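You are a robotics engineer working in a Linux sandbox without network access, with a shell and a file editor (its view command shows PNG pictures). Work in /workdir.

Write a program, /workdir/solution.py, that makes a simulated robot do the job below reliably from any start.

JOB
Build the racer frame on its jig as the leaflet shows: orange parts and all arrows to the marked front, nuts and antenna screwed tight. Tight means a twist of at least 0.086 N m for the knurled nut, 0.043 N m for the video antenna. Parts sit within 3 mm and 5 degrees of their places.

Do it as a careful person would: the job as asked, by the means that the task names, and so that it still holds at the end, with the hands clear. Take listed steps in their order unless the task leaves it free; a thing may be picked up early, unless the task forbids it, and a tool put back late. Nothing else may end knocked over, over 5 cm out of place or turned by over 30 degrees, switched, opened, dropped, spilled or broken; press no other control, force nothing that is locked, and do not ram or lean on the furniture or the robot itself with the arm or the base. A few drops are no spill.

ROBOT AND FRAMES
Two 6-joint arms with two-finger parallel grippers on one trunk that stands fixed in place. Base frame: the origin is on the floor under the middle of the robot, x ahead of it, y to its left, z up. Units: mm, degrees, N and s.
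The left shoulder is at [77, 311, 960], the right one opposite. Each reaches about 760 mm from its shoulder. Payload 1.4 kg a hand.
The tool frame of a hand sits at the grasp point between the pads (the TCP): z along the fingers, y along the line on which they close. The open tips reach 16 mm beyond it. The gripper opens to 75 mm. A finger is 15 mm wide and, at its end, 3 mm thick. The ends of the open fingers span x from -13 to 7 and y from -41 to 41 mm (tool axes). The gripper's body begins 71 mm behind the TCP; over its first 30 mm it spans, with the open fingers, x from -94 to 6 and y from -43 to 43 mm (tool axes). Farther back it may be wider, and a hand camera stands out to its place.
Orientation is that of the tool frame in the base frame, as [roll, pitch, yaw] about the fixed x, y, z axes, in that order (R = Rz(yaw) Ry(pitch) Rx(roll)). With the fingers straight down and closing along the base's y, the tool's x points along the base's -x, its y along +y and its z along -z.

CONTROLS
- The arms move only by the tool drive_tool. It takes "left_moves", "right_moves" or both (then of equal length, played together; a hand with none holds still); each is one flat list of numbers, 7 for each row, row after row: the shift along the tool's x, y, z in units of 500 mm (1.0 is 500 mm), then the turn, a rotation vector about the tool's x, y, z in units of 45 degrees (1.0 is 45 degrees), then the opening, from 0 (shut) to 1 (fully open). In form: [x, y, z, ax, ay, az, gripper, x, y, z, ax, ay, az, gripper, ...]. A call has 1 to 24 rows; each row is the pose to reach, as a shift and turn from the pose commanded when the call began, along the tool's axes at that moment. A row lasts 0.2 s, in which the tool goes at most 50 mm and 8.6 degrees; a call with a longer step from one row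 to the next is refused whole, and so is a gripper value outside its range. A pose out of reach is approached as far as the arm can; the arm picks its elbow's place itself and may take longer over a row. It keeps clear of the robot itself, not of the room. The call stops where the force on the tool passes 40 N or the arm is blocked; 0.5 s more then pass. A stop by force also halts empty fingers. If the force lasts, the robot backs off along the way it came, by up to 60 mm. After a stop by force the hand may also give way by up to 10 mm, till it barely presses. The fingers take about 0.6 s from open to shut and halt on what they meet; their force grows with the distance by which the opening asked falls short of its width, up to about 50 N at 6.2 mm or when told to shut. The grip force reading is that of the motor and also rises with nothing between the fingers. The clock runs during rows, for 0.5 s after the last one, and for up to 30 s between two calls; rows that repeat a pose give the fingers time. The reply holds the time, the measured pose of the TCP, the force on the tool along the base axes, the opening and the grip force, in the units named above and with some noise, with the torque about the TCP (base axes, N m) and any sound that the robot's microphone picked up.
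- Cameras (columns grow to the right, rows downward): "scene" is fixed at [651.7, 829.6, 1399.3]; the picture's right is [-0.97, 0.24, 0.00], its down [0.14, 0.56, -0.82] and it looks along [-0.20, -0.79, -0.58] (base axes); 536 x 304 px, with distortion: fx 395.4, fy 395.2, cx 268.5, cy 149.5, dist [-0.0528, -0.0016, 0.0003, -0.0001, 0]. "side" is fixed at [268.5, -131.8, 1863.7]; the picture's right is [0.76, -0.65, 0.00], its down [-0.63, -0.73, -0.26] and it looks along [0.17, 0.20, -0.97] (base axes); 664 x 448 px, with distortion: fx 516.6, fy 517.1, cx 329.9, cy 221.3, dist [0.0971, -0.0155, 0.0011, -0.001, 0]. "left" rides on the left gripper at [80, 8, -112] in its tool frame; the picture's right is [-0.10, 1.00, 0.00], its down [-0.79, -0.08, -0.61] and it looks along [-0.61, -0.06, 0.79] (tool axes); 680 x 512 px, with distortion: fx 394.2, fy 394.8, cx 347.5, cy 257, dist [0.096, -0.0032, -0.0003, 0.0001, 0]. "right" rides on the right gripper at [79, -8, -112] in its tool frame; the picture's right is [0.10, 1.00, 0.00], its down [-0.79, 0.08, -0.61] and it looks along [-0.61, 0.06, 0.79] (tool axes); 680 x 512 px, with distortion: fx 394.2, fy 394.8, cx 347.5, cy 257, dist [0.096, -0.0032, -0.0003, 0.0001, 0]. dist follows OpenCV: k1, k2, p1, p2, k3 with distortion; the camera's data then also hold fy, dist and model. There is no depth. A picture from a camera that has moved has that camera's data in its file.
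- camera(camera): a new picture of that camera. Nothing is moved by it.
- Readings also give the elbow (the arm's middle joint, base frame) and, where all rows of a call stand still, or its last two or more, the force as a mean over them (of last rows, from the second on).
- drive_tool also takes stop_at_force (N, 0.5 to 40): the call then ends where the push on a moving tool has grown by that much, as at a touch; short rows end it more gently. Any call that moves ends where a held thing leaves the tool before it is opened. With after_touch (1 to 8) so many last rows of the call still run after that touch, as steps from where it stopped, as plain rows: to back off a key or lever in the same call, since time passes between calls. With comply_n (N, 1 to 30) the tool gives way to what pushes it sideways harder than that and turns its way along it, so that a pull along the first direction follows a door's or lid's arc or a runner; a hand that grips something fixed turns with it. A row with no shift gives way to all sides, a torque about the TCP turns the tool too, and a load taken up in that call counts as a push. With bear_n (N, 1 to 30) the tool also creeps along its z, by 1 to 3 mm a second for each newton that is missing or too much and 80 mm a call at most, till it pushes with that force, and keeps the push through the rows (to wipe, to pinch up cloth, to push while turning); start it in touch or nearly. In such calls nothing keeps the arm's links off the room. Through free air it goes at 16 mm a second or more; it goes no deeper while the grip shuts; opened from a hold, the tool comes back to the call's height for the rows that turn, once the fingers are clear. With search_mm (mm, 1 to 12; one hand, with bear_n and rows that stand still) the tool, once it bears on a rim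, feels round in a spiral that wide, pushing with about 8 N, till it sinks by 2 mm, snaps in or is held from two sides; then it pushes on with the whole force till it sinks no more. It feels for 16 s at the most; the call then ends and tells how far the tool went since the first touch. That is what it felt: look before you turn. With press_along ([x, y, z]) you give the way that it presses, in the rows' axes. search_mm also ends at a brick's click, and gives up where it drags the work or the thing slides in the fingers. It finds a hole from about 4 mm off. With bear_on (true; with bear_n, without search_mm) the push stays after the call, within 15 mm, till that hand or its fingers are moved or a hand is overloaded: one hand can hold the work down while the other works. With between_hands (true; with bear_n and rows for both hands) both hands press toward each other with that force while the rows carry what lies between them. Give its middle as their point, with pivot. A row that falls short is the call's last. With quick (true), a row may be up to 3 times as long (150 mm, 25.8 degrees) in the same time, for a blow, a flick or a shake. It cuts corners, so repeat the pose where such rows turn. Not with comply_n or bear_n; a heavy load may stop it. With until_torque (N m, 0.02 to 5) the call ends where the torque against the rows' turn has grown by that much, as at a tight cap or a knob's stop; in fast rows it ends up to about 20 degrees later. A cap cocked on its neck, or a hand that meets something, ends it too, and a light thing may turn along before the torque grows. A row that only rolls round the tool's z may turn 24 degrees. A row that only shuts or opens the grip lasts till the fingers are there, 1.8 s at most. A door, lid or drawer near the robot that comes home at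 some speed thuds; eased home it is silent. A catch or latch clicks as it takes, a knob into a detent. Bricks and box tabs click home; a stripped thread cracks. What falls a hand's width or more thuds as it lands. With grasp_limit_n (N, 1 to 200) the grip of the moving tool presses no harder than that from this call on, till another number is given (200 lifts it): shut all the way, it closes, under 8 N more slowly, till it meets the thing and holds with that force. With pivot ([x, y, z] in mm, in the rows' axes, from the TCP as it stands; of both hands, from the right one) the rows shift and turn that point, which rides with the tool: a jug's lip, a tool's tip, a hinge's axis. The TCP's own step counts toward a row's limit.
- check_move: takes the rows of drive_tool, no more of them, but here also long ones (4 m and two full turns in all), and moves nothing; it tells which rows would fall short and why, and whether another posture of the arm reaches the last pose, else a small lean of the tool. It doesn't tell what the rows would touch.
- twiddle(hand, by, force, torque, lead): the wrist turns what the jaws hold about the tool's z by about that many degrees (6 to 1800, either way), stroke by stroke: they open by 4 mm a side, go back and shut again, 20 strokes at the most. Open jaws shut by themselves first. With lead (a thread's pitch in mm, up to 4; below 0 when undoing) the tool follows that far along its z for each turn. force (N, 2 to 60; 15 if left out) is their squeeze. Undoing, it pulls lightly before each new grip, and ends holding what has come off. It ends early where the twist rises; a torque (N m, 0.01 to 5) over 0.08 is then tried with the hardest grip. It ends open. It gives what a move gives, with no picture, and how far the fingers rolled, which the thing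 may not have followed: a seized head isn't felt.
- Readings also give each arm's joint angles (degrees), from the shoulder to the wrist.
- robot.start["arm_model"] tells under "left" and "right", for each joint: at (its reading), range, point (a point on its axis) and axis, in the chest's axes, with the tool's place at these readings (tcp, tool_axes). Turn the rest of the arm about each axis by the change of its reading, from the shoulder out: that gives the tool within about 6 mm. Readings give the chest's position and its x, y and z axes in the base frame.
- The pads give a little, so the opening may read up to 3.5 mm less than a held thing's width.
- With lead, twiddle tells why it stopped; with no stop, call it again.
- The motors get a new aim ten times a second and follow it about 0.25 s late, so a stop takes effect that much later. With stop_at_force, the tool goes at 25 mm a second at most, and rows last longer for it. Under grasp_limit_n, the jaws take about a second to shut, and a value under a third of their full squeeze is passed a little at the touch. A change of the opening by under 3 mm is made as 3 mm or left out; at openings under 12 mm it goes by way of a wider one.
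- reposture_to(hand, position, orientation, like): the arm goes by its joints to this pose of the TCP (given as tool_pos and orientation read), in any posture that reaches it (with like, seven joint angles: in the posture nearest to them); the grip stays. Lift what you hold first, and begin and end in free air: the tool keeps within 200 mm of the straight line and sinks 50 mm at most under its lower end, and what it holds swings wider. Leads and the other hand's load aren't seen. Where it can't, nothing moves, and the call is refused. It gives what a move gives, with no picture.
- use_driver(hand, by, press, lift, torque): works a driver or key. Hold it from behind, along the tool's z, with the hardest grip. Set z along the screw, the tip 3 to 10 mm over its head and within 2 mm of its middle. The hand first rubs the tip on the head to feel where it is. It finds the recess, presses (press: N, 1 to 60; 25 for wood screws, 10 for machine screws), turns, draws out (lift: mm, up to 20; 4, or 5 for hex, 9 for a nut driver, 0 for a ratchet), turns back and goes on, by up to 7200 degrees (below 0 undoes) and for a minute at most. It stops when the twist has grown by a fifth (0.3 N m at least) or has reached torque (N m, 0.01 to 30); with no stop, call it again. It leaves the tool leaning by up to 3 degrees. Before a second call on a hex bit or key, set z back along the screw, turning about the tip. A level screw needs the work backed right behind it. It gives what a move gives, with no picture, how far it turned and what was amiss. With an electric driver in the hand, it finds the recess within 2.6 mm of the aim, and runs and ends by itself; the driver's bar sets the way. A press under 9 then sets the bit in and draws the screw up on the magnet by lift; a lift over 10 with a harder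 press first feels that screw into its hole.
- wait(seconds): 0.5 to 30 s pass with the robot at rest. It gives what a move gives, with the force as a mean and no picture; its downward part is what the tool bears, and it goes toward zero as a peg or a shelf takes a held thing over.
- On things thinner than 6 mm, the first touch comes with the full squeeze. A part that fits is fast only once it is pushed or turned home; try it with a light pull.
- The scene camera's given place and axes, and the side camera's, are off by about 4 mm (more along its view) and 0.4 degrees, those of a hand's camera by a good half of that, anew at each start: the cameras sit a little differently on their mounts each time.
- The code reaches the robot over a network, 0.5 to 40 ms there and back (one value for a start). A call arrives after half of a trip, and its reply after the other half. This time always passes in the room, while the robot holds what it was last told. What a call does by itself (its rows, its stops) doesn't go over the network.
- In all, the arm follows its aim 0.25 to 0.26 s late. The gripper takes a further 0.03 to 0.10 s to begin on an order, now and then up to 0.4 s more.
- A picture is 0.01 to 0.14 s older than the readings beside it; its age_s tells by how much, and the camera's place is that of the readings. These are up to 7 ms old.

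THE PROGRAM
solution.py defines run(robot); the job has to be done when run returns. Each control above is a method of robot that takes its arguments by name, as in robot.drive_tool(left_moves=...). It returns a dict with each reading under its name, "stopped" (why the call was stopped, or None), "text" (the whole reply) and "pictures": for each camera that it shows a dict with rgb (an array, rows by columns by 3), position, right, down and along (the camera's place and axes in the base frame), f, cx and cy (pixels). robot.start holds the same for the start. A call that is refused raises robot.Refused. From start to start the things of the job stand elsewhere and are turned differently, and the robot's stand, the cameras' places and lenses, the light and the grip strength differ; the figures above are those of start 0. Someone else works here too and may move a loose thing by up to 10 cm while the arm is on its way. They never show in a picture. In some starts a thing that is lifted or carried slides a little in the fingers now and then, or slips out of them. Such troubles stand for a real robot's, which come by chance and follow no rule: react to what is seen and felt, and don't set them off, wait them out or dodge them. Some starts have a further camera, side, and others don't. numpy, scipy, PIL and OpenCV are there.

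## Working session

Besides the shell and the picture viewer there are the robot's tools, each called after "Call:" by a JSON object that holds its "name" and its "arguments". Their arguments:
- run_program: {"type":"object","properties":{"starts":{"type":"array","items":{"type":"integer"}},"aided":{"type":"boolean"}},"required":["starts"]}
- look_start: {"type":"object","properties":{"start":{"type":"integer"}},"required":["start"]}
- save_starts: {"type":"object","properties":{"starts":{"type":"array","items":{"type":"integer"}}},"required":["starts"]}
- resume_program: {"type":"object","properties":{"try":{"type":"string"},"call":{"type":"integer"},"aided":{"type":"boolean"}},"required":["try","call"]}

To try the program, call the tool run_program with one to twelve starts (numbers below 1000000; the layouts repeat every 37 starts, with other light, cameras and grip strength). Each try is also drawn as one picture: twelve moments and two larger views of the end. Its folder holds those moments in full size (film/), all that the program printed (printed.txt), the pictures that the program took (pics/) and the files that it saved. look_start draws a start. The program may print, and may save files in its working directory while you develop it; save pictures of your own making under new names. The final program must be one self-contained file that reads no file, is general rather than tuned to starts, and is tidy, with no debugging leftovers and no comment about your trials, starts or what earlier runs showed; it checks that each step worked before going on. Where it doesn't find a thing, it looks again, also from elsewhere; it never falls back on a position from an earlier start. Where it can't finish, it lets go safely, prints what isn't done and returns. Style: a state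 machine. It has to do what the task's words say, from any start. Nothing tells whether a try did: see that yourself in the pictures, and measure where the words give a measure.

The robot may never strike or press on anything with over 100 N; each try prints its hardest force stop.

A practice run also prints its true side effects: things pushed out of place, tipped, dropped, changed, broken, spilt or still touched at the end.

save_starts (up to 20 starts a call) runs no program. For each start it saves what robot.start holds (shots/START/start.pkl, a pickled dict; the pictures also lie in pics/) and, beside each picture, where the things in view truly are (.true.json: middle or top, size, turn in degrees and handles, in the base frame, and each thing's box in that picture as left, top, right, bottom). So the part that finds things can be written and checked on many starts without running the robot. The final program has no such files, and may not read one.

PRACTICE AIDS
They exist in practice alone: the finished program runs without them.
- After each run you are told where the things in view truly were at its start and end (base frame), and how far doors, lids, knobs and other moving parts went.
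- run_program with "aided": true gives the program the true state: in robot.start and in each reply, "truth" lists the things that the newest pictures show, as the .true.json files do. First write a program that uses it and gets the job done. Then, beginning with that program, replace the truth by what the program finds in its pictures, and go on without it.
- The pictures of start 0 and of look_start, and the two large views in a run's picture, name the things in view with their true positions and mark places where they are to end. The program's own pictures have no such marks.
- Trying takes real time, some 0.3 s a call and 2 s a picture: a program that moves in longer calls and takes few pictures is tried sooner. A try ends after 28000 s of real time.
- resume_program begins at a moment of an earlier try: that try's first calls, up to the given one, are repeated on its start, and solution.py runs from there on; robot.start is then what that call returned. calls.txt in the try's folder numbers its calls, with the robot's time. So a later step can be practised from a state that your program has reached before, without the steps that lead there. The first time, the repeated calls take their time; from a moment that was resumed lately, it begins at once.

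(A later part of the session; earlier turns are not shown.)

```bash
cd /workdir && cat src/40_arm.py
```

```text
# ---------------------------------------------------------------- the arms

UPPER, FORE, ELBOW_BEND, WRIST, SHOULDER_OUT = 264.0, 252.2, 13.77 * DEG, 74.0, 20.0
TCP_FROM_WRIST = np.array([44.0, 0.0, 166.3])
DOWN = np.diag([-1.0, 1.0, -1.0])
LOWEST = np.array([-140, -88, 26, -88, -88, -118]) * DEG
HIGHEST = np.array([140, 118, 175, 88, 88, 118]) * DEG
OPEN = 75.0


def hand_pose(point, yaw, tilt):
    """The tool at a point: its fingers lean forward by tilt, and forward is at yaw."""
    return pose(point) @ turn(y=-tilt, z=yaw) @ pose(R=DOWN)


def forward(q):
    """Tool pose in the shoulder's frame, its Jacobian (tool frame) and the joints' loads."""
    swing = turn(z=q[0] / DEG)[:3, :3]
    out, across = swing[:, 0], swing[:, 1]
    pitch = q[1] + q[2] + q[3] - math.pi
    shoulder = SHOULDER_OUT * out
    elbow = shoulder + UPPER * (math.sin(q[1]) * out + math.cos(q[1]) * UP)
    fore = q[1] + q[2] - ELBOW_BEND
    wrist = elbow + FORE * (math.sin(fore) * out + math.cos(fore) * UP)
    link = swing @ rotation([0, pitch, 0])
    centre = wrist - WRIST * link[:, 2]
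    R = link @ rotation([q[4], 0, 0]) @ rotation([0, 0, q[5]]) @ DOWN
    tcp = centre + R @ TCP_FROM_WRIST
    points = np.array([0 * UP, shoulder, elbow, wrist, centre, centre])
    axes = np.array([UP, across, across, across, link[:, 0], -R[:, 2]])
    J = np.vstack([R.T @ np.cross(axes, tcp - points).T, R.T @ axes.T])
    masses = np.array([0, 1.2, 1.0, 0.4, 0.4, 0.7])
    middles = np.array([shoulder, (shoulder + elbow) / 2, (elbow + wrist) / 2, (wrist + centre) / 2,
                        centre, tcp + R @ [-40, 0, -90]])
    levers = np.cumsum((masses[:, None] * middles)[::-1], 0)[::-1] - np.cumsum(masses[::-1])[::-1, None] * points
    return pose(tcp, R), J, (np.cross(levers, -0.00981 * UP) * axes).sum(1)


def backward(T):
    """Joint angles for tool poses in the shoulder's frame, and the degrees left to any limit."""
    R = T[..., :3, :3] @ DOWN
    centre = T[..., :3, 3] - T[..., :3, :3] @ TCP_FROM_WRIST
    swing = np.arctan2(centre[..., 1], centre[..., 0])
    c, s = np.cos(swing)[..., None], np.sin(swing)[..., None]
    out, across = c * R[..., 0, :] + s * R[..., 1, :], c * R[..., 1, :] - s * R[..., 0, :]
    pitch = np.arctan2(out[..., 2], R[..., 2, 2])
    u = np.hypot(centre[..., 0], centre[..., 1]) + WRIST * np.sin(pitch) - SHOULDER_OUT
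    z = centre[..., 2] + WRIST * np.cos(pitch)
    cosine = (u * u + z * z - UPPER ** 2 - FORE ** 2) / (2 * UPPER * FORE)
    bend = np.arccos(np.clip(cosine, -1, 1))
    upper = np.arctan2(u, z) - np.arctan2(FORE * np.sin(bend), UPPER + FORE * np.cos(bend))
    elbow = bend + ELBOW_BEND
    q = np.stack([swing, upper, elbow, pitch + math.pi - upper - elbow,
                  -np.arcsin(np.clip(across[..., 2], -1, 1)), np.arctan2(across[..., 0], across[..., 1])], -1)
    room = np.minimum(q - LOWEST, HIGHEST - q).min(-1) / DEG
    return q, room - 100 * np.maximum(cosine - 1, 0)


def tool_reading(reply, hand):
    return pose(reply[hand + "_tool_pos"]) @ turn(*reply[hand + "_orientation"])


def between(A, B, mm, degrees):
    """Poses from A (left out) to B, in steps of at most that length and turn."""
    count = max(1, math.ceil(max(norm(B[:3, 3] - A[:3, 3]) / mm, angle_between(A, B) / degrees)))
    return [blend(A, B, (i + 1) / count) for i in range(count)]


def hand_distance(points, opening):
    """Rough signed distance of points (tool frame) from the hand with its camera."""
    x, y, z = points[..., 0], np.abs(points[..., 1]), points[..., 2]

    def box(*sides):
        sides = np.array(sides)
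        return np.sqrt((np.maximum(sides, 0) ** 2).sum(0)) + np.minimum(sides.max(0), 0)

    back = np.interp(z, (-71, -55, -40, -20, 0, 16), (-94, -72, -50, -31, -16, -4))
    outer = np.interp(z, (-71, -45, -28, -8, 4, 16), (28, 21.5, 14, 7.2, 4.9, 3)) + opening / 2
    inner = np.interp(z, (-62, -8, 4), (3, 1, 0)) + opening / 2
    finger = box(np.maximum(x - 6.5, 0.78 * (back - x)), np.maximum(inner - y, 0.95 * (y - outer)),
                 np.maximum(z - 16, -71 - z))
    body = box(np.abs(x + 42) - 53, y - max(46, opening / 2 + 28), np.abs(z + 84) - 22)
    wrist = box(np.abs(x + 50) - 48, y - 48, np.abs(z + 190) - 85)
    camera = box(np.abs(x - 45) - 50, y - 22, np.abs(z + 120) - 20)
    return np.minimum(np.minimum(finger, body), np.minimum(wrist, camera))


def hand_corners(opening):
    """The points of the hand that can come nearest to a flat top (tool frame)."""
    tip, body = opening / 2 + 3, max(46, opening / 2 + 28)
    side = [(6.5, tip, 16), (-4, tip, 16), (-95, body, -62), (11, body, -62), (95, 22, -100), (95, 22, -140)]
    return np.array(side + [(x, -y, z) for x, y, z in side])


class Arm:
    """One arm. Its readings are off; a Kalman filter learns by how much from the pictures.

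    The errors are: joint offsets, joint flex under load, the shoulder's pose, the hand's
    pose, and a rest that holds only near the pose of the last picture.
    """

    REST = spread(0.6, 0.15)

    def __init__(self, robot, hand, board):
        start = robot.start
        self.robot, self.hand = robot, hand
        points = start["arm_model"][hand]["point"]
        chest = pose(start["chest position"], np.array(start["chest axes"]).T)
        self.shoulder = chest @ shift(points[0][0], points[0][1], points[1][2])
        self.stand = inv(board) @ self.shoulder
        self.rig = self.mount = inv(tool_reading(start, hand)) @ View(start["pictures"][hand]).given
        self.mount_cov = spread(2.8, 0.25)
        self.fingers = [finger_shape(1), finger_shape(-1)]
        self.errors = np.zeros(30)
        self.cov = np.zeros((30, 30))
        blocks = (np.eye(6) * (2.2 * DEG) ** 2, np.eye(6) * (0.5 * DEG) ** 2,
                  carry(spread(8, 0.6), inv(self.stand)), spread(0.4, 0.25), self.REST)
        for i, block in enumerate(blocks):
            self.cov[6 * i:6 * i + 6, 6 * i:6 * i + 6] = block
        self._take(start)
        self.aim = self.pictured = self.read
        self.trim = np.zeros(6)
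        self.grip = self.opening / OPEN
        self.held = None

    def _take(self, reply):
        self.read = inv(self.shoulder) @ tool_reading(reply, self.hand)
        self.opening = reply[self.hand + "_gripper_width"]
        self.force = np.array(reply[self.hand + "_force"])
        self.torque = np.array(reply[self.hand + "_torque"])
        self.stopped = reply.get("stopped")

    def _ends(self):
        e = self.errors
        return self.stand @ untwist(e[12:18]), untwist(e[18:24] + e[24:])

    def _model(self, read):
        """The true pose for a reading, and how it changes with the errors."""
        q = backward(read)[0]
        load = forward(q + self.errors[:6])[2]
        T, J, _ = forward(q + self.errors[:6] + self.errors[6:12] * load)
        stand, hand = self._ends()
        return stand @ T @ hand, np.hstack([J, J * load, adjoint(inv(T)), np.eye(6), np.eye(6)])

    def true(self, read):
        return self._model(read)[0]

    @property
    def tool(self):
        return self.true(self.read)

    def joints(self, tools):
        """Joint readings for true poses (flex left out), and the degrees left to any limit."""
        stand, hand = self._ends()
        q, room = backward(inv(stand) @ tools @ inv(hand))
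        q = q - self.errors[:6] - self.errors[6:12] * [0, 6, 4, 0.5, 0, 0]
        return q, np.where(room < -12, room, np.minimum(q - LOWEST, HIGHEST - q).min(-1) / DEG)

    def reading(self, tool):
        stand, hand = self._ends()
        q = backward(inv(stand) @ tool @ inv(hand))[0]
        return forward(q - self.errors[:6] - self.errors[6:12] * forward(q)[2])[0]

    def picture(self):
        """A new picture, with the board's expected pose in it and that pose's covariance."""
        view = View(self.robot.camera(camera=self.hand)["pictures"][self.hand])
        self.read = inv(self.shoulder) @ view.given @ inv(self.rig)
        way = norm(self.read[:3, 3] - self.pictured[:3, 3]) + 3 * angle_between(self.read, self.pictured)
        fade = np.r_[np.ones(24), np.full(6, math.exp(-(way + 8) / 200))]
        self.errors = self.errors * fade
        self.cov = self.cov * np.outer(fade, fade)
        self.cov[24:, 24:] += (1 - fade[-1] ** 2) * self.REST
        self.pictured = self.read
        if self.mount_cov is not None:
            self.calibrate(view)
        view.fingers = [(shape, inv(self.mount) @ shift(y=side * self.opening / 2))
                        for shape, side in zip(self.fingers, (1, -1))]
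        tool, H = self._model(self.read)
        return view, inv(tool @ self.mount), carry(H @ self.cov @ H.T, tool)

    def calibrate(self, view):
        """Finds where the camera sits on the hand, from the fingers' edges."""
        jaws = Shape()
        for shape, side in zip(self.fingers, (1, -1)):
            jaws.add(shape, shift(y=side * self.opening / 2))
        guess = Guess(jaws, inv(self.rig), carry(self.mount_cov, self.rig))
        view.sight(guess, [])
        fit = view.locate(guess, [], 2500, 3)
        note('mount', self.hand, fit.share, twist(inv(self.rig) @ inv(fit.T)))  #D
        if fit.share > 0.55:
            self.mount = inv(fit.T)
            self.mount_cov = None if fit.share > 0.75 else self.mount_cov

    def learn(self, board):
        """Takes in the board's pose as fitted in the last picture."""
        seen = inv(board.T) @ inv(self.mount)
        for _ in range(3):
            tool, H = self._model(self.read)
            expected = H @ self.cov @ H.T
            gain = self.cov @ H.T @ np.linalg.inv(expected)
            self.errors = self.errors + gain @ twist(inv(tool) @ seen)
        self.cov = self.cov - gain @ (expected - carry(board.cov, inv(tool))) @ gain.T

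    def drive(self, aims, grip=None, **options):
        """Plays poses (as read) row by row. Tells whether the arm got through unstopped."""
        self.grip = self.grip if grip is None else float(np.clip(grip / OPEN, 0, 1))
        for first in range(0, len(aims), 24):
            rows = []
            for aim in aims[first:first + 24]:
                step = twist(inv(self.aim) @ aim)
                rows += [*(step[:3] / 500), *(step[3:] / DEG / 45), self.grip]
            self._take(self.robot.drive_tool(**{self.hand + "_moves": [float(v) for v in rows]}, **options))
            self.aim = aim
            if self.stopped or norm(self.read[:3, 3] - aim[:3, 3]) > 40:
                note('stopped', self.hand, self.stopped, twist(inv(aim) @ self.read))  #D
                self.aim, self.trim = self.read, np.zeros(6)
                return False
        return True

    def move(self, tools, grip=None, mm=40, degrees=7.5, hold=0, **options):
        """Goes through true poses, with the trim that makes up for the joints' drag."""
        aims = []
        for tool in tools:
            aim = self.reading(pose(tool[:3, 3] + self.trim[:3], rotation(self.trim[3:]) @ tool[:3, :3]))
            aims += between(aims[-1] if aims else self.aim, aim, mm, degrees)
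        return self.drive(aims + aims[-1:] * hold, grip, **options)

    def miss(self, tool):
        """The shift and turn (world axes) that are left to a true pose."""
        now = self.tool
        return np.concatenate([tool[:3, 3] - now[:3, 3], rotvec(tool[:3, :3] @ now[:3, :3].T)])

    def retrim(self, tool, gain=0.7):
        most = np.array([6, 6, 12, 2 * DEG, 2 * DEG, 2 * DEG])
        self.trim = np.clip(self.trim + gain * self.miss(tool), -most, most)

    def settle(self, tool, across=1.0, along=1.0, tries=6, point=np.zeros(3), grip=None):
        """Nudges the tool till a point of it is that near its place, across and along z."""
        for _ in range(tries):
            self.move([tool], grip, mm=6, degrees=2, hold=1)
            off = apply(tool, point) - apply(self.tool, point)
            note('  settle', off, self.miss(tool)[3:] / DEG, 'trim', self.trim[:3])  #D
            if norm(off[:2]) < across and abs(off[2]) < along:
                return True
            self.retrim(tool)
        return False

    def jaws(self, opening, rows=3, **options):
        self.drive([self.aim] * rows, opening, **options)
```

```bash
cd /workdir && cat src/50_kinds.py src/60_world.py
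```

```text
# ---------------------------------------------------------------- what can be done with each kind

class Kind:
    """A kind of part: how it looks, how it can lie and how it can be held.

    rests lists the directions (own frame) that may point down, the usual ones first.
    A contact is (middle, directions of the approach about z, width, depths of the tips, cost).
    holes lists (x, y, z of the hole's lower end). twin is the turn about z that changes nothing.
    """

    def __init__(self, name, shape, colour, patch, rests, contacts, holes, usual=1, twin=360, rail=None):
        self.name, self.shape, self.colour, self.patch = name, shape, colour, patch
        self.twin, self.rail, self.usual = twin, rail, usual
        self.holes = np.array(holes, float)
        self.cloud = shape.cloud()
        self.middle = (self.cloud.min(0) + self.cloud.max(0)) / 2
        self.radius = np.linalg.norm(self.cloud - self.middle, axis=1).max()
        self.anchor = shape.spots[shape.spots[:, 6] == colour, :3].mean(0)
        self.rests = [self.resting(unit(down)) for down in rests]
        self.twins = np.array([turn(z=yaw) for yaw in range(0, 360, twin or 15)])
        rows = [row for contact in contacts for row in self.holds(*contact)]
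        self.grasps, self.widths, self.touches, self.costs = (np.array(column) for column in zip(*rows))

    def resting(self, down):
        axis = np.cross(down, -UP)
        axis = unit(axis) if norm(axis) > 1e-6 else np.array([1.0, 0, 0])
        T = pose(R=rotation(axis * math.acos(-down[2])))
        return shift(z=-apply(T, self.cloud)[:, 2].min()) @ T

    def holds(self, middle, yaws, width, depths, cost, tilts=range(-30, 61, 6)):
        for yaw, tilt, (rank, depth) in itertools.product(yaws, tilts, enumerate(depths)):
            slope = np.clip(tilt, 0, 90) * DEG
            d = depth / (math.cos(slope) + math.sin(slope)) if depth < 9 else depth - 2 * math.sin(2 * slope)
            G = hand_pose(middle, yaw, tilt) @ shift(min(d, 7) - 6, 0, d - 16)
            if hand_distance(apply(inv(G), self.cloud), width + 2).min() > -0.2:
                yield G, width, middle, cost + 0.4 * rank


def all_kinds():
    around, steep = range(0, 360, 15), range(-96, 133, 6)
    down, sides = (0, 0, -1), [(0, 1, 0), (0, -1, 0)]
    outer, inner = [(*(c * OUTER), 0) for c in CORNERS], [(*(c * INNER), 0) for c in CORNERS]
    sleeves = [(0, OUTER, 7), (0, -OUTER, 7)]
    waist = [((x, 0, 1), (0,), 42, (5.5, 3.5, 1.3), abs(x) / 10) for x in (0, 4, -4)]
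    kinds = {}
    for colour, name in ((ORANGE, "orange"), (BLUE, "blue")):
        kinds[name] = Kind(
            name + " motor arm", motor_shape(colour), colour, 24, [down, (0, 1, 0.3), (0, -1, 0.3)],
            [((0, 0, 15), around, 26, (6.5,), 1.0), ((-40, 0, 2.5), (0, 180), 12.4, (6, 1.3), 0.0)],
            [((x - 80) * math.sqrt(2), 0, 0) for x in (OUTER, INNER)], rail=8)
    kinds["clamp"] = Kind("arm clamp", clamp_shape(), GREY, 30, [down], waist, outer + inner, twin=180, rail=8)
    kinds["top"] = Kind("top plate", top_shape(), GREY, 30, [down], waist, outer, twin=180, rail=8)
    for key, name, shape, colour, width in (("speed", "speed controller", speed_shape(), GREEN, 40),
                                            ("flight", "flight controller", flight_shape(), RED, 38)):
        kinds[key] = Kind(name, shape, colour, 18, [down],
                          [((0, 0, 4), range(0, 360, 90), width, (5, 2.8), 0)], inner, rail=7)
    kinds["cage"] = Kind(
        "camera cage", cage_shape(), ORANGE, 24, [down, (-1, 0, 0), (-0.45, 1, 0), (-0.45, -1, 0), (0, 0, 1)],
        [((x, 0, 22), (0, 180), 28, (10, 6), abs(x + 28) / 10, steep) for x in (-28, -32)]
        + [((0, y, 23), around[::2], 10.7, (8,), 3) for y in (OUTER, -OUTER)], sleeves)
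    kinds["tail"] = Kind(
        "tail mount", tail_shape(), BLUE, 20, [down, (1, 0, 0), (0.45, 1, 0), (0.45, -1, 0), (0, 0, 1)],
        [((x, 0, 21), (0, 180), 27.6, (10, 6), abs(x - 29) / 10, steep) for x in (29, 34)]
        + [((29, 0, 22), (90, 270), 25.6, (9,), 0.3)]
        + [((0, y, 23), around[::2], 10.7, (8,), 3) for y in (OUTER, -OUTER)], sleeves, usual=2)
    kinds["nut"] = Kind("knurled nut", nut_shape(), PURPLE, 8, [down, (1, 0, 0)],
                        [((0, 0, 6.5), (0,), 15, (4.8, 3.3), 0, steep)], [(0, 0, 0)], twin=0)
    kinds["antenna"] = Kind("video antenna", antenna_shape(), RED, 9, [down, (1, 0, -0.05)],
                            [((0, 0, 45), (0,), 16.6, (6, 4), 0, steep)], [(0, 0, 0)], usual=2, twin=0)
    return kinds


class Thing:
    """One part. T is its pose in the world, or in the tool's frame while it is held."""

    def __init__(self, kind):
        self.kind = kind
        self.T = self.cov = self.last = self.goal = self.holder = self.width = None
        self.near = 1e9

    @property
    def lying(self):
        return self.T is not None and self.holder is None

    def lose(self):
        if self.T is not None:
            self.last = (self.holder.tool @ self.T if self.holder else self.T)[:3, 3]
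        if self.holder:
            self.holder.held = None
        self.T = self.holder = self.goal = None
        self.near = 1e9


# ---------------------------------------------------------------- the bench as it is known

MAT_LEVEL = -11.0
SEEN_WELL, SEEN_BADLY = 0.55, 0.36


class Trouble(Exception):
    """A step that did not work out."""


def on_board(points, margin=0.0):
    x, y = np.asarray(points)[..., 0], np.asarray(points)[..., 1]
    return (np.abs(x + 30) < 150 + margin) & (np.abs(y) < 340 + margin)


def ground(points, margin=0.0):
    return np.where(on_board(points, margin), 0.0, MAT_LEVEL)


def doubt_about(T, point, mm, degrees):
    """Covariance in T's own frame of shifts and turns along the world's axes about its point."""
    return carry(spread(np.array(mm), np.array(degrees)), inv(T) @ pose(apply(T, point)))


def find_board(robot):
    """The board's pose in the base frame, from the fixed cameras."""
    shape = Shape()
    shape.add(board_shape(), np.eye(4))
    shape.add(base_shape(), np.eye(4))
    shape.edges = np.vstack([shape.edges[shape.edges[:, 2] < 0.1], shape.edges[shape.edges[:, 2] > 0.1][::6]])
    shape.spots = np.vstack([shape.spots[shape.spots[:, 6] >= MAT], shape.spots[shape.spots[:, 6] < MAT][::5]])
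    best = None
    for name in ("scene", "side"):
        if name not in robot.start["pictures"]:
            continue
        view = View(robot.start["pictures"][name])
        guess = Guess(shape, inv(view.given) @ shift(520, 0, 740), spread(np.array([80, 100, 10]), np.array([0.3, 0.3, 3])))
        view.sight(guess, [])
        guess = view.locate(guess, [], 8000, 4)
        if best is None or guess.quality > best[0]:
            best = guess.quality, view.given @ guess.T
    note('board', best[0], twist(best[1]))  #D
    return best[1]


class World:
    """The board, the parts and the two arms, kept up to date from the hands' pictures."""

    def __init__(self, robot):
        self.robot = robot
        self.board = board_shape()
        self.kinds = all_kinds()
        counts = dict(orange=2, blue=2, nut=4)
        self.things = [Thing(kind) for key, kind in self.kinds.items() for _ in range(counts.get(key, 1))]
        self.frame = Thing(Kind("bottom plate", base_shape(), GREY, 30, [], [((0, 0, 99), (0,), 1, (1,), 0)], []))
        self.frame.T, self.frame.goal, self.frame.cov = np.eye(4), np.eye(4), np.zeros((6, 6))
        self.disturb()
        leaflet = [(145 + 0.7 * z, y, z - 11) for y in range(-270, 271, 15) for z in range(0, 271, 15)]
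        tray = [(x, y, 15) for x in range(135, 270, 15) for y in range(240, 390, 15)]
        rim = [(-180, y, 0) for y in range(-340, 341, 3)] + [(x, y, 0) for x in range(-180, 121, 3) for y in (-340, 340)]
        self.fixtures = np.vstack([self.board.cloud(self.board.solids[1:]), leaflet, tray, rim])
        place = find_board(robot)
        self.arms = [Arm(robot, hand, place) for hand in ("left", "right")]

    def lying(self):
        return [thing for thing in [self.frame] + self.things if thing.lying]

    def missing(self):
        return [thing for thing in self.things if thing.T is None]

    def disturb(self):
        """Allows for what a touch may have done to the frame and the parts on it."""
        for thing in self.lying():
            if thing.goal is not None:
                thing.cov = thing.cov + spread(np.array([0.5, 0.5, 0.15]), np.array([0.15, 0.15, 0.4]))

    def obstacles(self, but=()):
        return np.vstack([self.fixtures] + [apply(t.T, t.kind.cloud) for t in self.lying() if t not in but])

    def look(self, arm, wanted=None):
        """Takes a picture and fits the board and all things to it. Gives each thing's fit."""
        view, T, cov = arm.picture()
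        board = Guess(self.board, T, cov)
        guesses = {thing: Guess(thing.kind.shape, thing.T, thing.cov, board) for thing in self.lying()
                   if view.within(apply(T @ thing.T, thing.kind.middle), -150)}
        if arm.held:
            guesses[arm.held] = Guess(arm.held.kind.shape, inv(arm.mount) @ arm.held.T, arm.held.cov)
        everything = [board, *guesses.values()]

        def bodies(but=None):
            return [(g.shape, g.seen) for g in everything if g is not but]

        def sight_all():
            for g in everything:
                view.sight(g, bodies(g))

        sight_all()
        if not self.place_camera(view, board, [g for g in everything if g.parent]):
            note('  camera not placed', arm.hand)  #D
            if np.trace(cov[3:, 3:]) > (1.0 * DEG) ** 2:
                return {}
        elif np.abs(view.project(apply(board.T, arm.tool[:3, 3] * [1, 1, 0])) - view.project(apply(T, arm.tool[:3, 3] * [1, 1, 0]))).max() > 5:
            sight_all()
        for thing, guess in guesses.items():
            self.follow(view, guess, bodies(guess), thing is wanted or thing is arm.held)
        gone = [thing for thing, g in guesses.items() if self.gone(thing, g, thing is wanted)]
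        doubtful = [g for g in guesses.values() if g.share < SEEN_BADLY or len(g.edges) < 12]
        view.refine([g for g in everything if g not in doubtful], (1.5, 1.0, 0.8))
        arm.learn(board)
        for thing, guess in guesses.items():
            if guess not in doubtful:
                thing.T = guess.T if guess.parent else arm.mount @ guess.T
                thing.cov = guess.cov + doubt_about(guess.T, thing.kind.middle, [0.2, 0.2, 0.1], [0.1, 0.1, 0.2])
                thing.near = min(thing.near, norm(apply(guess.seen, thing.kind.middle)))
        note('look', arm.hand, 'board', board.share, len(board.edges), 'moved', twist(inv(T @ arm.tool) @ board.T @ arm.tool) * [1, 1, 1, 57, 57, 57], ' '.join(f'{t.kind.name[:5]}:{g.share:.2f}/{g.tint:.1f}/{len(g.edges)}' for t, g in guesses.items() if len(g.edges) > 11))  #D
        for thing in gone:
            note('  gone', thing.kind.name)  #D
            everything.remove(guesses.pop(thing))
            thing.lose()
        for thing in self.missing():
            guess = self.find(view, board, thing, bodies(), thing is wanted)
            if guess:
                guesses[thing] = guess
                everything.append(guess)
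        film(view, everything, arm, self)  #D
        return guesses

    @staticmethod
    def place_camera(view, board, guesses):
        """Searches the camera's pose with all that lies on the board as one rigid thing."""
        scene = Guess(board.shape, board.T, board.doubt)
        scene.edges = np.vstack([board.edges] + [move_edges(g.edges[::2], g.T) for g in guesses])
        scene.spots = np.vstack([board.spots] + [move_spots(g.spots[::3], g.T) for g in guesses])
        if len(scene.edges) < 30:
            return False
        turns = math.sqrt(np.trace(board.doubt[3:, 3:])) / DEG
        fit = view.locate(scene, None, int(np.clip(4000 * turns ** 1.5, 500, 24000)), 3, 2 * board.doubt)
        if fit.share < (0.45 if turns > 1 else 0.3):
            return False
        board.T, board.cov = fit.T, fit.cov
        return True

    @staticmethod
    def follow(view, guess, bodies, matters):
        """Brings a guess onto its thing, searching wider if it matters and isn't there."""
        if len(guess.edges) < 12:
            return
        cov = guess.doubt + spread(0.3, 0.3)
        if guess.parent:
            cov = cov + carry(guess.parent.cov, inv(guess.T))
        fit = view.locate(guess, None, 300 if matters else 120, 2 if matters else 1, 2 * cov)
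        if fit.share < (0.62 if matters else SEEN_BADLY) and len(guess.edges) > 25:
            wide = cov + carry(spread(3, 6), pose(guess.edges[:, :3].mean(0)))
            other = view.locate(guess, bodies, 3000, 3, wide)
            if other.share > max(fit.share + 0.1, SEEN_WELL - 0.05) and len(other.edges) > 0.6 * len(fit.edges):
                fit, guess.doubt = other, wide
        guess.T = inv(guess.parent.T) @ fit.T if guess.parent else fit.T
        guess.edges, guess.spots, guess.share, guess.tint = fit.edges, fit.spots, fit.share, fit.tint

    @staticmethod
    def gone(thing, guess, wanted):
        if thing.holder or thing.goal is not None or len(guess.edges) < 25:
            return False
        if wanted:
            return guess.exposed > 0.3 and guess.quality < 0.65
        return guess.exposed > 0.7 and guess.share < SEEN_BADLY and guess.quality < 0.5

    def find(self, view, board, thing, bodies, thorough):
        """Looks all over a picture for a thing whose place isn't known."""
        kind = thing.kind
        best = None
        for rests in (kind.rests[:kind.usual], kind.rests[kind.usual:] if thorough else []):
            for T in self.candidates(view, board, kind, rests, bodies):
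                guess = self.fit_resting(view, board, kind, T, bodies)
                if guess and (best is None or guess.quality > best.quality):
                    best = guess
            if best and best.quality > 0.95:
                break
        if best is None or best.share < SEEN_WELL or best.quality < 0.8:
            return None
        thing.T, thing.cov = best.T, 2 * best.cov + carry(board.cov, inv(best.T)) + spread(0.3, 0.3)
        thing.near = norm(apply(best.seen, kind.middle))
        note('  found', kind.name, best.T[:3, 3], 'yaw', heading(best.T), 'lean', lean(best.T), 'share', best.share, best.tint, best.exposed, 'dist', thing.near)  #D
        return best

    def candidates(self, view, board, kind, rests, bodies):
        """The few poses that best match patches of the kind's colour which nothing explains."""
        eye = inv(board.T)

        def on_level(pixel, z):
            ray = eye[:3, :3] @ view.rays(pixel)[0]
            return eye[:3, 3] + ray * (z - eye[2, 3]) / min(ray[2], -1e-3)

        scale = view.focal[0] / min(400, norm(on_level(view.centre * [1, 0.5], 0) - eye[:3, 3]))
        taken = [apply(t.T, t.kind.cloud[::7]) for t in self.lying() if kind.colour in t.kind.shape.spots[:, 6]]
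        taken = cKDTree(np.vstack(taken + [self.fixtures[:1]])[:, :2])
        found = []
        for pixel in view.peaks(kind.colour, kind.patch * scale, 30) if rests else ():
            point = on_level(pixel, kind.anchor[2])
            seen = apply(board.T, point[None])
            if (not on_board(point, 110) or point[0] > 150 or norm(seen) > 520 or taken.query(point[:2])[0] < 5
                    or not view.uncovered(seen, [body for body in bodies if body[0] is not self.board][-1:])[0]):
                continue
            reach = view.focal[0] / norm(seen) * max(3, 0.5 * kind.patch)
            blur = 2 if reach < 9 else 4
            steps = np.arange(-reach, reach + 1, 0.8 * blur)
            shifts = np.array(list(itertools.product(steps - steps.mean(), repeat=2)))
            for rest in rests:
                anchor = apply(rest, kind.anchor)
                z = ground(point) + anchor[2] + (0.7 * kind.rail if kind.rail else 0)
                upright = lean(rest) < 1
                for yaw in range(0, max(1, kind.twin) if upright else 360, 6 if kind.radius > 45 else 10):
                    lie = turn(z=yaw) @ pose(-anchor) @ rest
                    scores = view.sweep(kind.shape, board.T @ pose(on_level(pixel, z)) @ lie, shifts, blur)
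                    found.append((scores.max(), pose(on_level(pixel + shifts[scores.argmax()], z)) @ lie))
        chosen = []
        for score, T in sorted(found, key=lambda f: -f[0]):
            if len(chosen) < 3 and score > max(0.75, 0.85 * max(f[0] for f in found)) and all(
                    norm(apply(T, kind.middle) - apply(C, kind.middle)) > 8 or angle_between(T, C) > 25 for C in chosen):
                chosen.append(T)
        return chosen

    def fit_resting(self, view, board, kind, T, bodies):
        """Fits a thing near T: flat on a known level if that agrees, else perched anyhow."""
        def fitted(T, mm, degrees, count):
            guess = Guess(kind.shape, board.T @ T, doubt_about(T, kind.middle, mm, degrees))
            view.sight(guess, bodies)
            return view.locate(guess, bodies, count, 2)

        def on_level(T, z):
            eye, middle = inv(board.T)[:3, 3], apply(T, kind.middle)
            rise = z - apply(T, kind.cloud)[:, 2].min()
            return pose((middle - eye) * rise / (middle - eye)[2]) @ T

        best = fitted(T, [3, 3, 3], [0.3, 0.3, 4], 500)
        if best.exposed < 0.55:
            return None
        rough = inv(board.T) @ best.T
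        middle = apply(rough, kind.middle)
        levels = [0] * int(on_board(middle, 10)) + [MAT_LEVEL] * int(not on_board(middle, -10))
        levels += [kind.rail] if kind.rail and on_board(middle) else []
        if best.share > SEEN_BADLY:
            best = max((fitted(on_level(rough, z), [1, 1, 0.3], [0.3, 0.3, 1.5], 100) for z in levels),
                       key=lambda g: g.quality)
        if best.share < 0.7 and kind.radius > 10:
            perched = fitted(T, [4, 4, 5], [11, 11, 8], 4000)
            if perched.share > best.share + 0.07:
                best = perched
        best.T, best.parent = inv(board.T) @ best.T, board
        cloud = apply(best.T, kind.cloud[::3])
        others = [t for t in self.lying() if norm(apply(t.T, t.kind.middle) - middle) < t.kind.radius + kind.radius]
        overlap = max((np.mean(cKDTree(apply(t.T, t.kind.cloud)).query(cloud)[0] < 3) for t in others), default=0)
        return best if best.exposed > 0.55 and len(best.edges) > 20 and overlap < 0.25 else None
```

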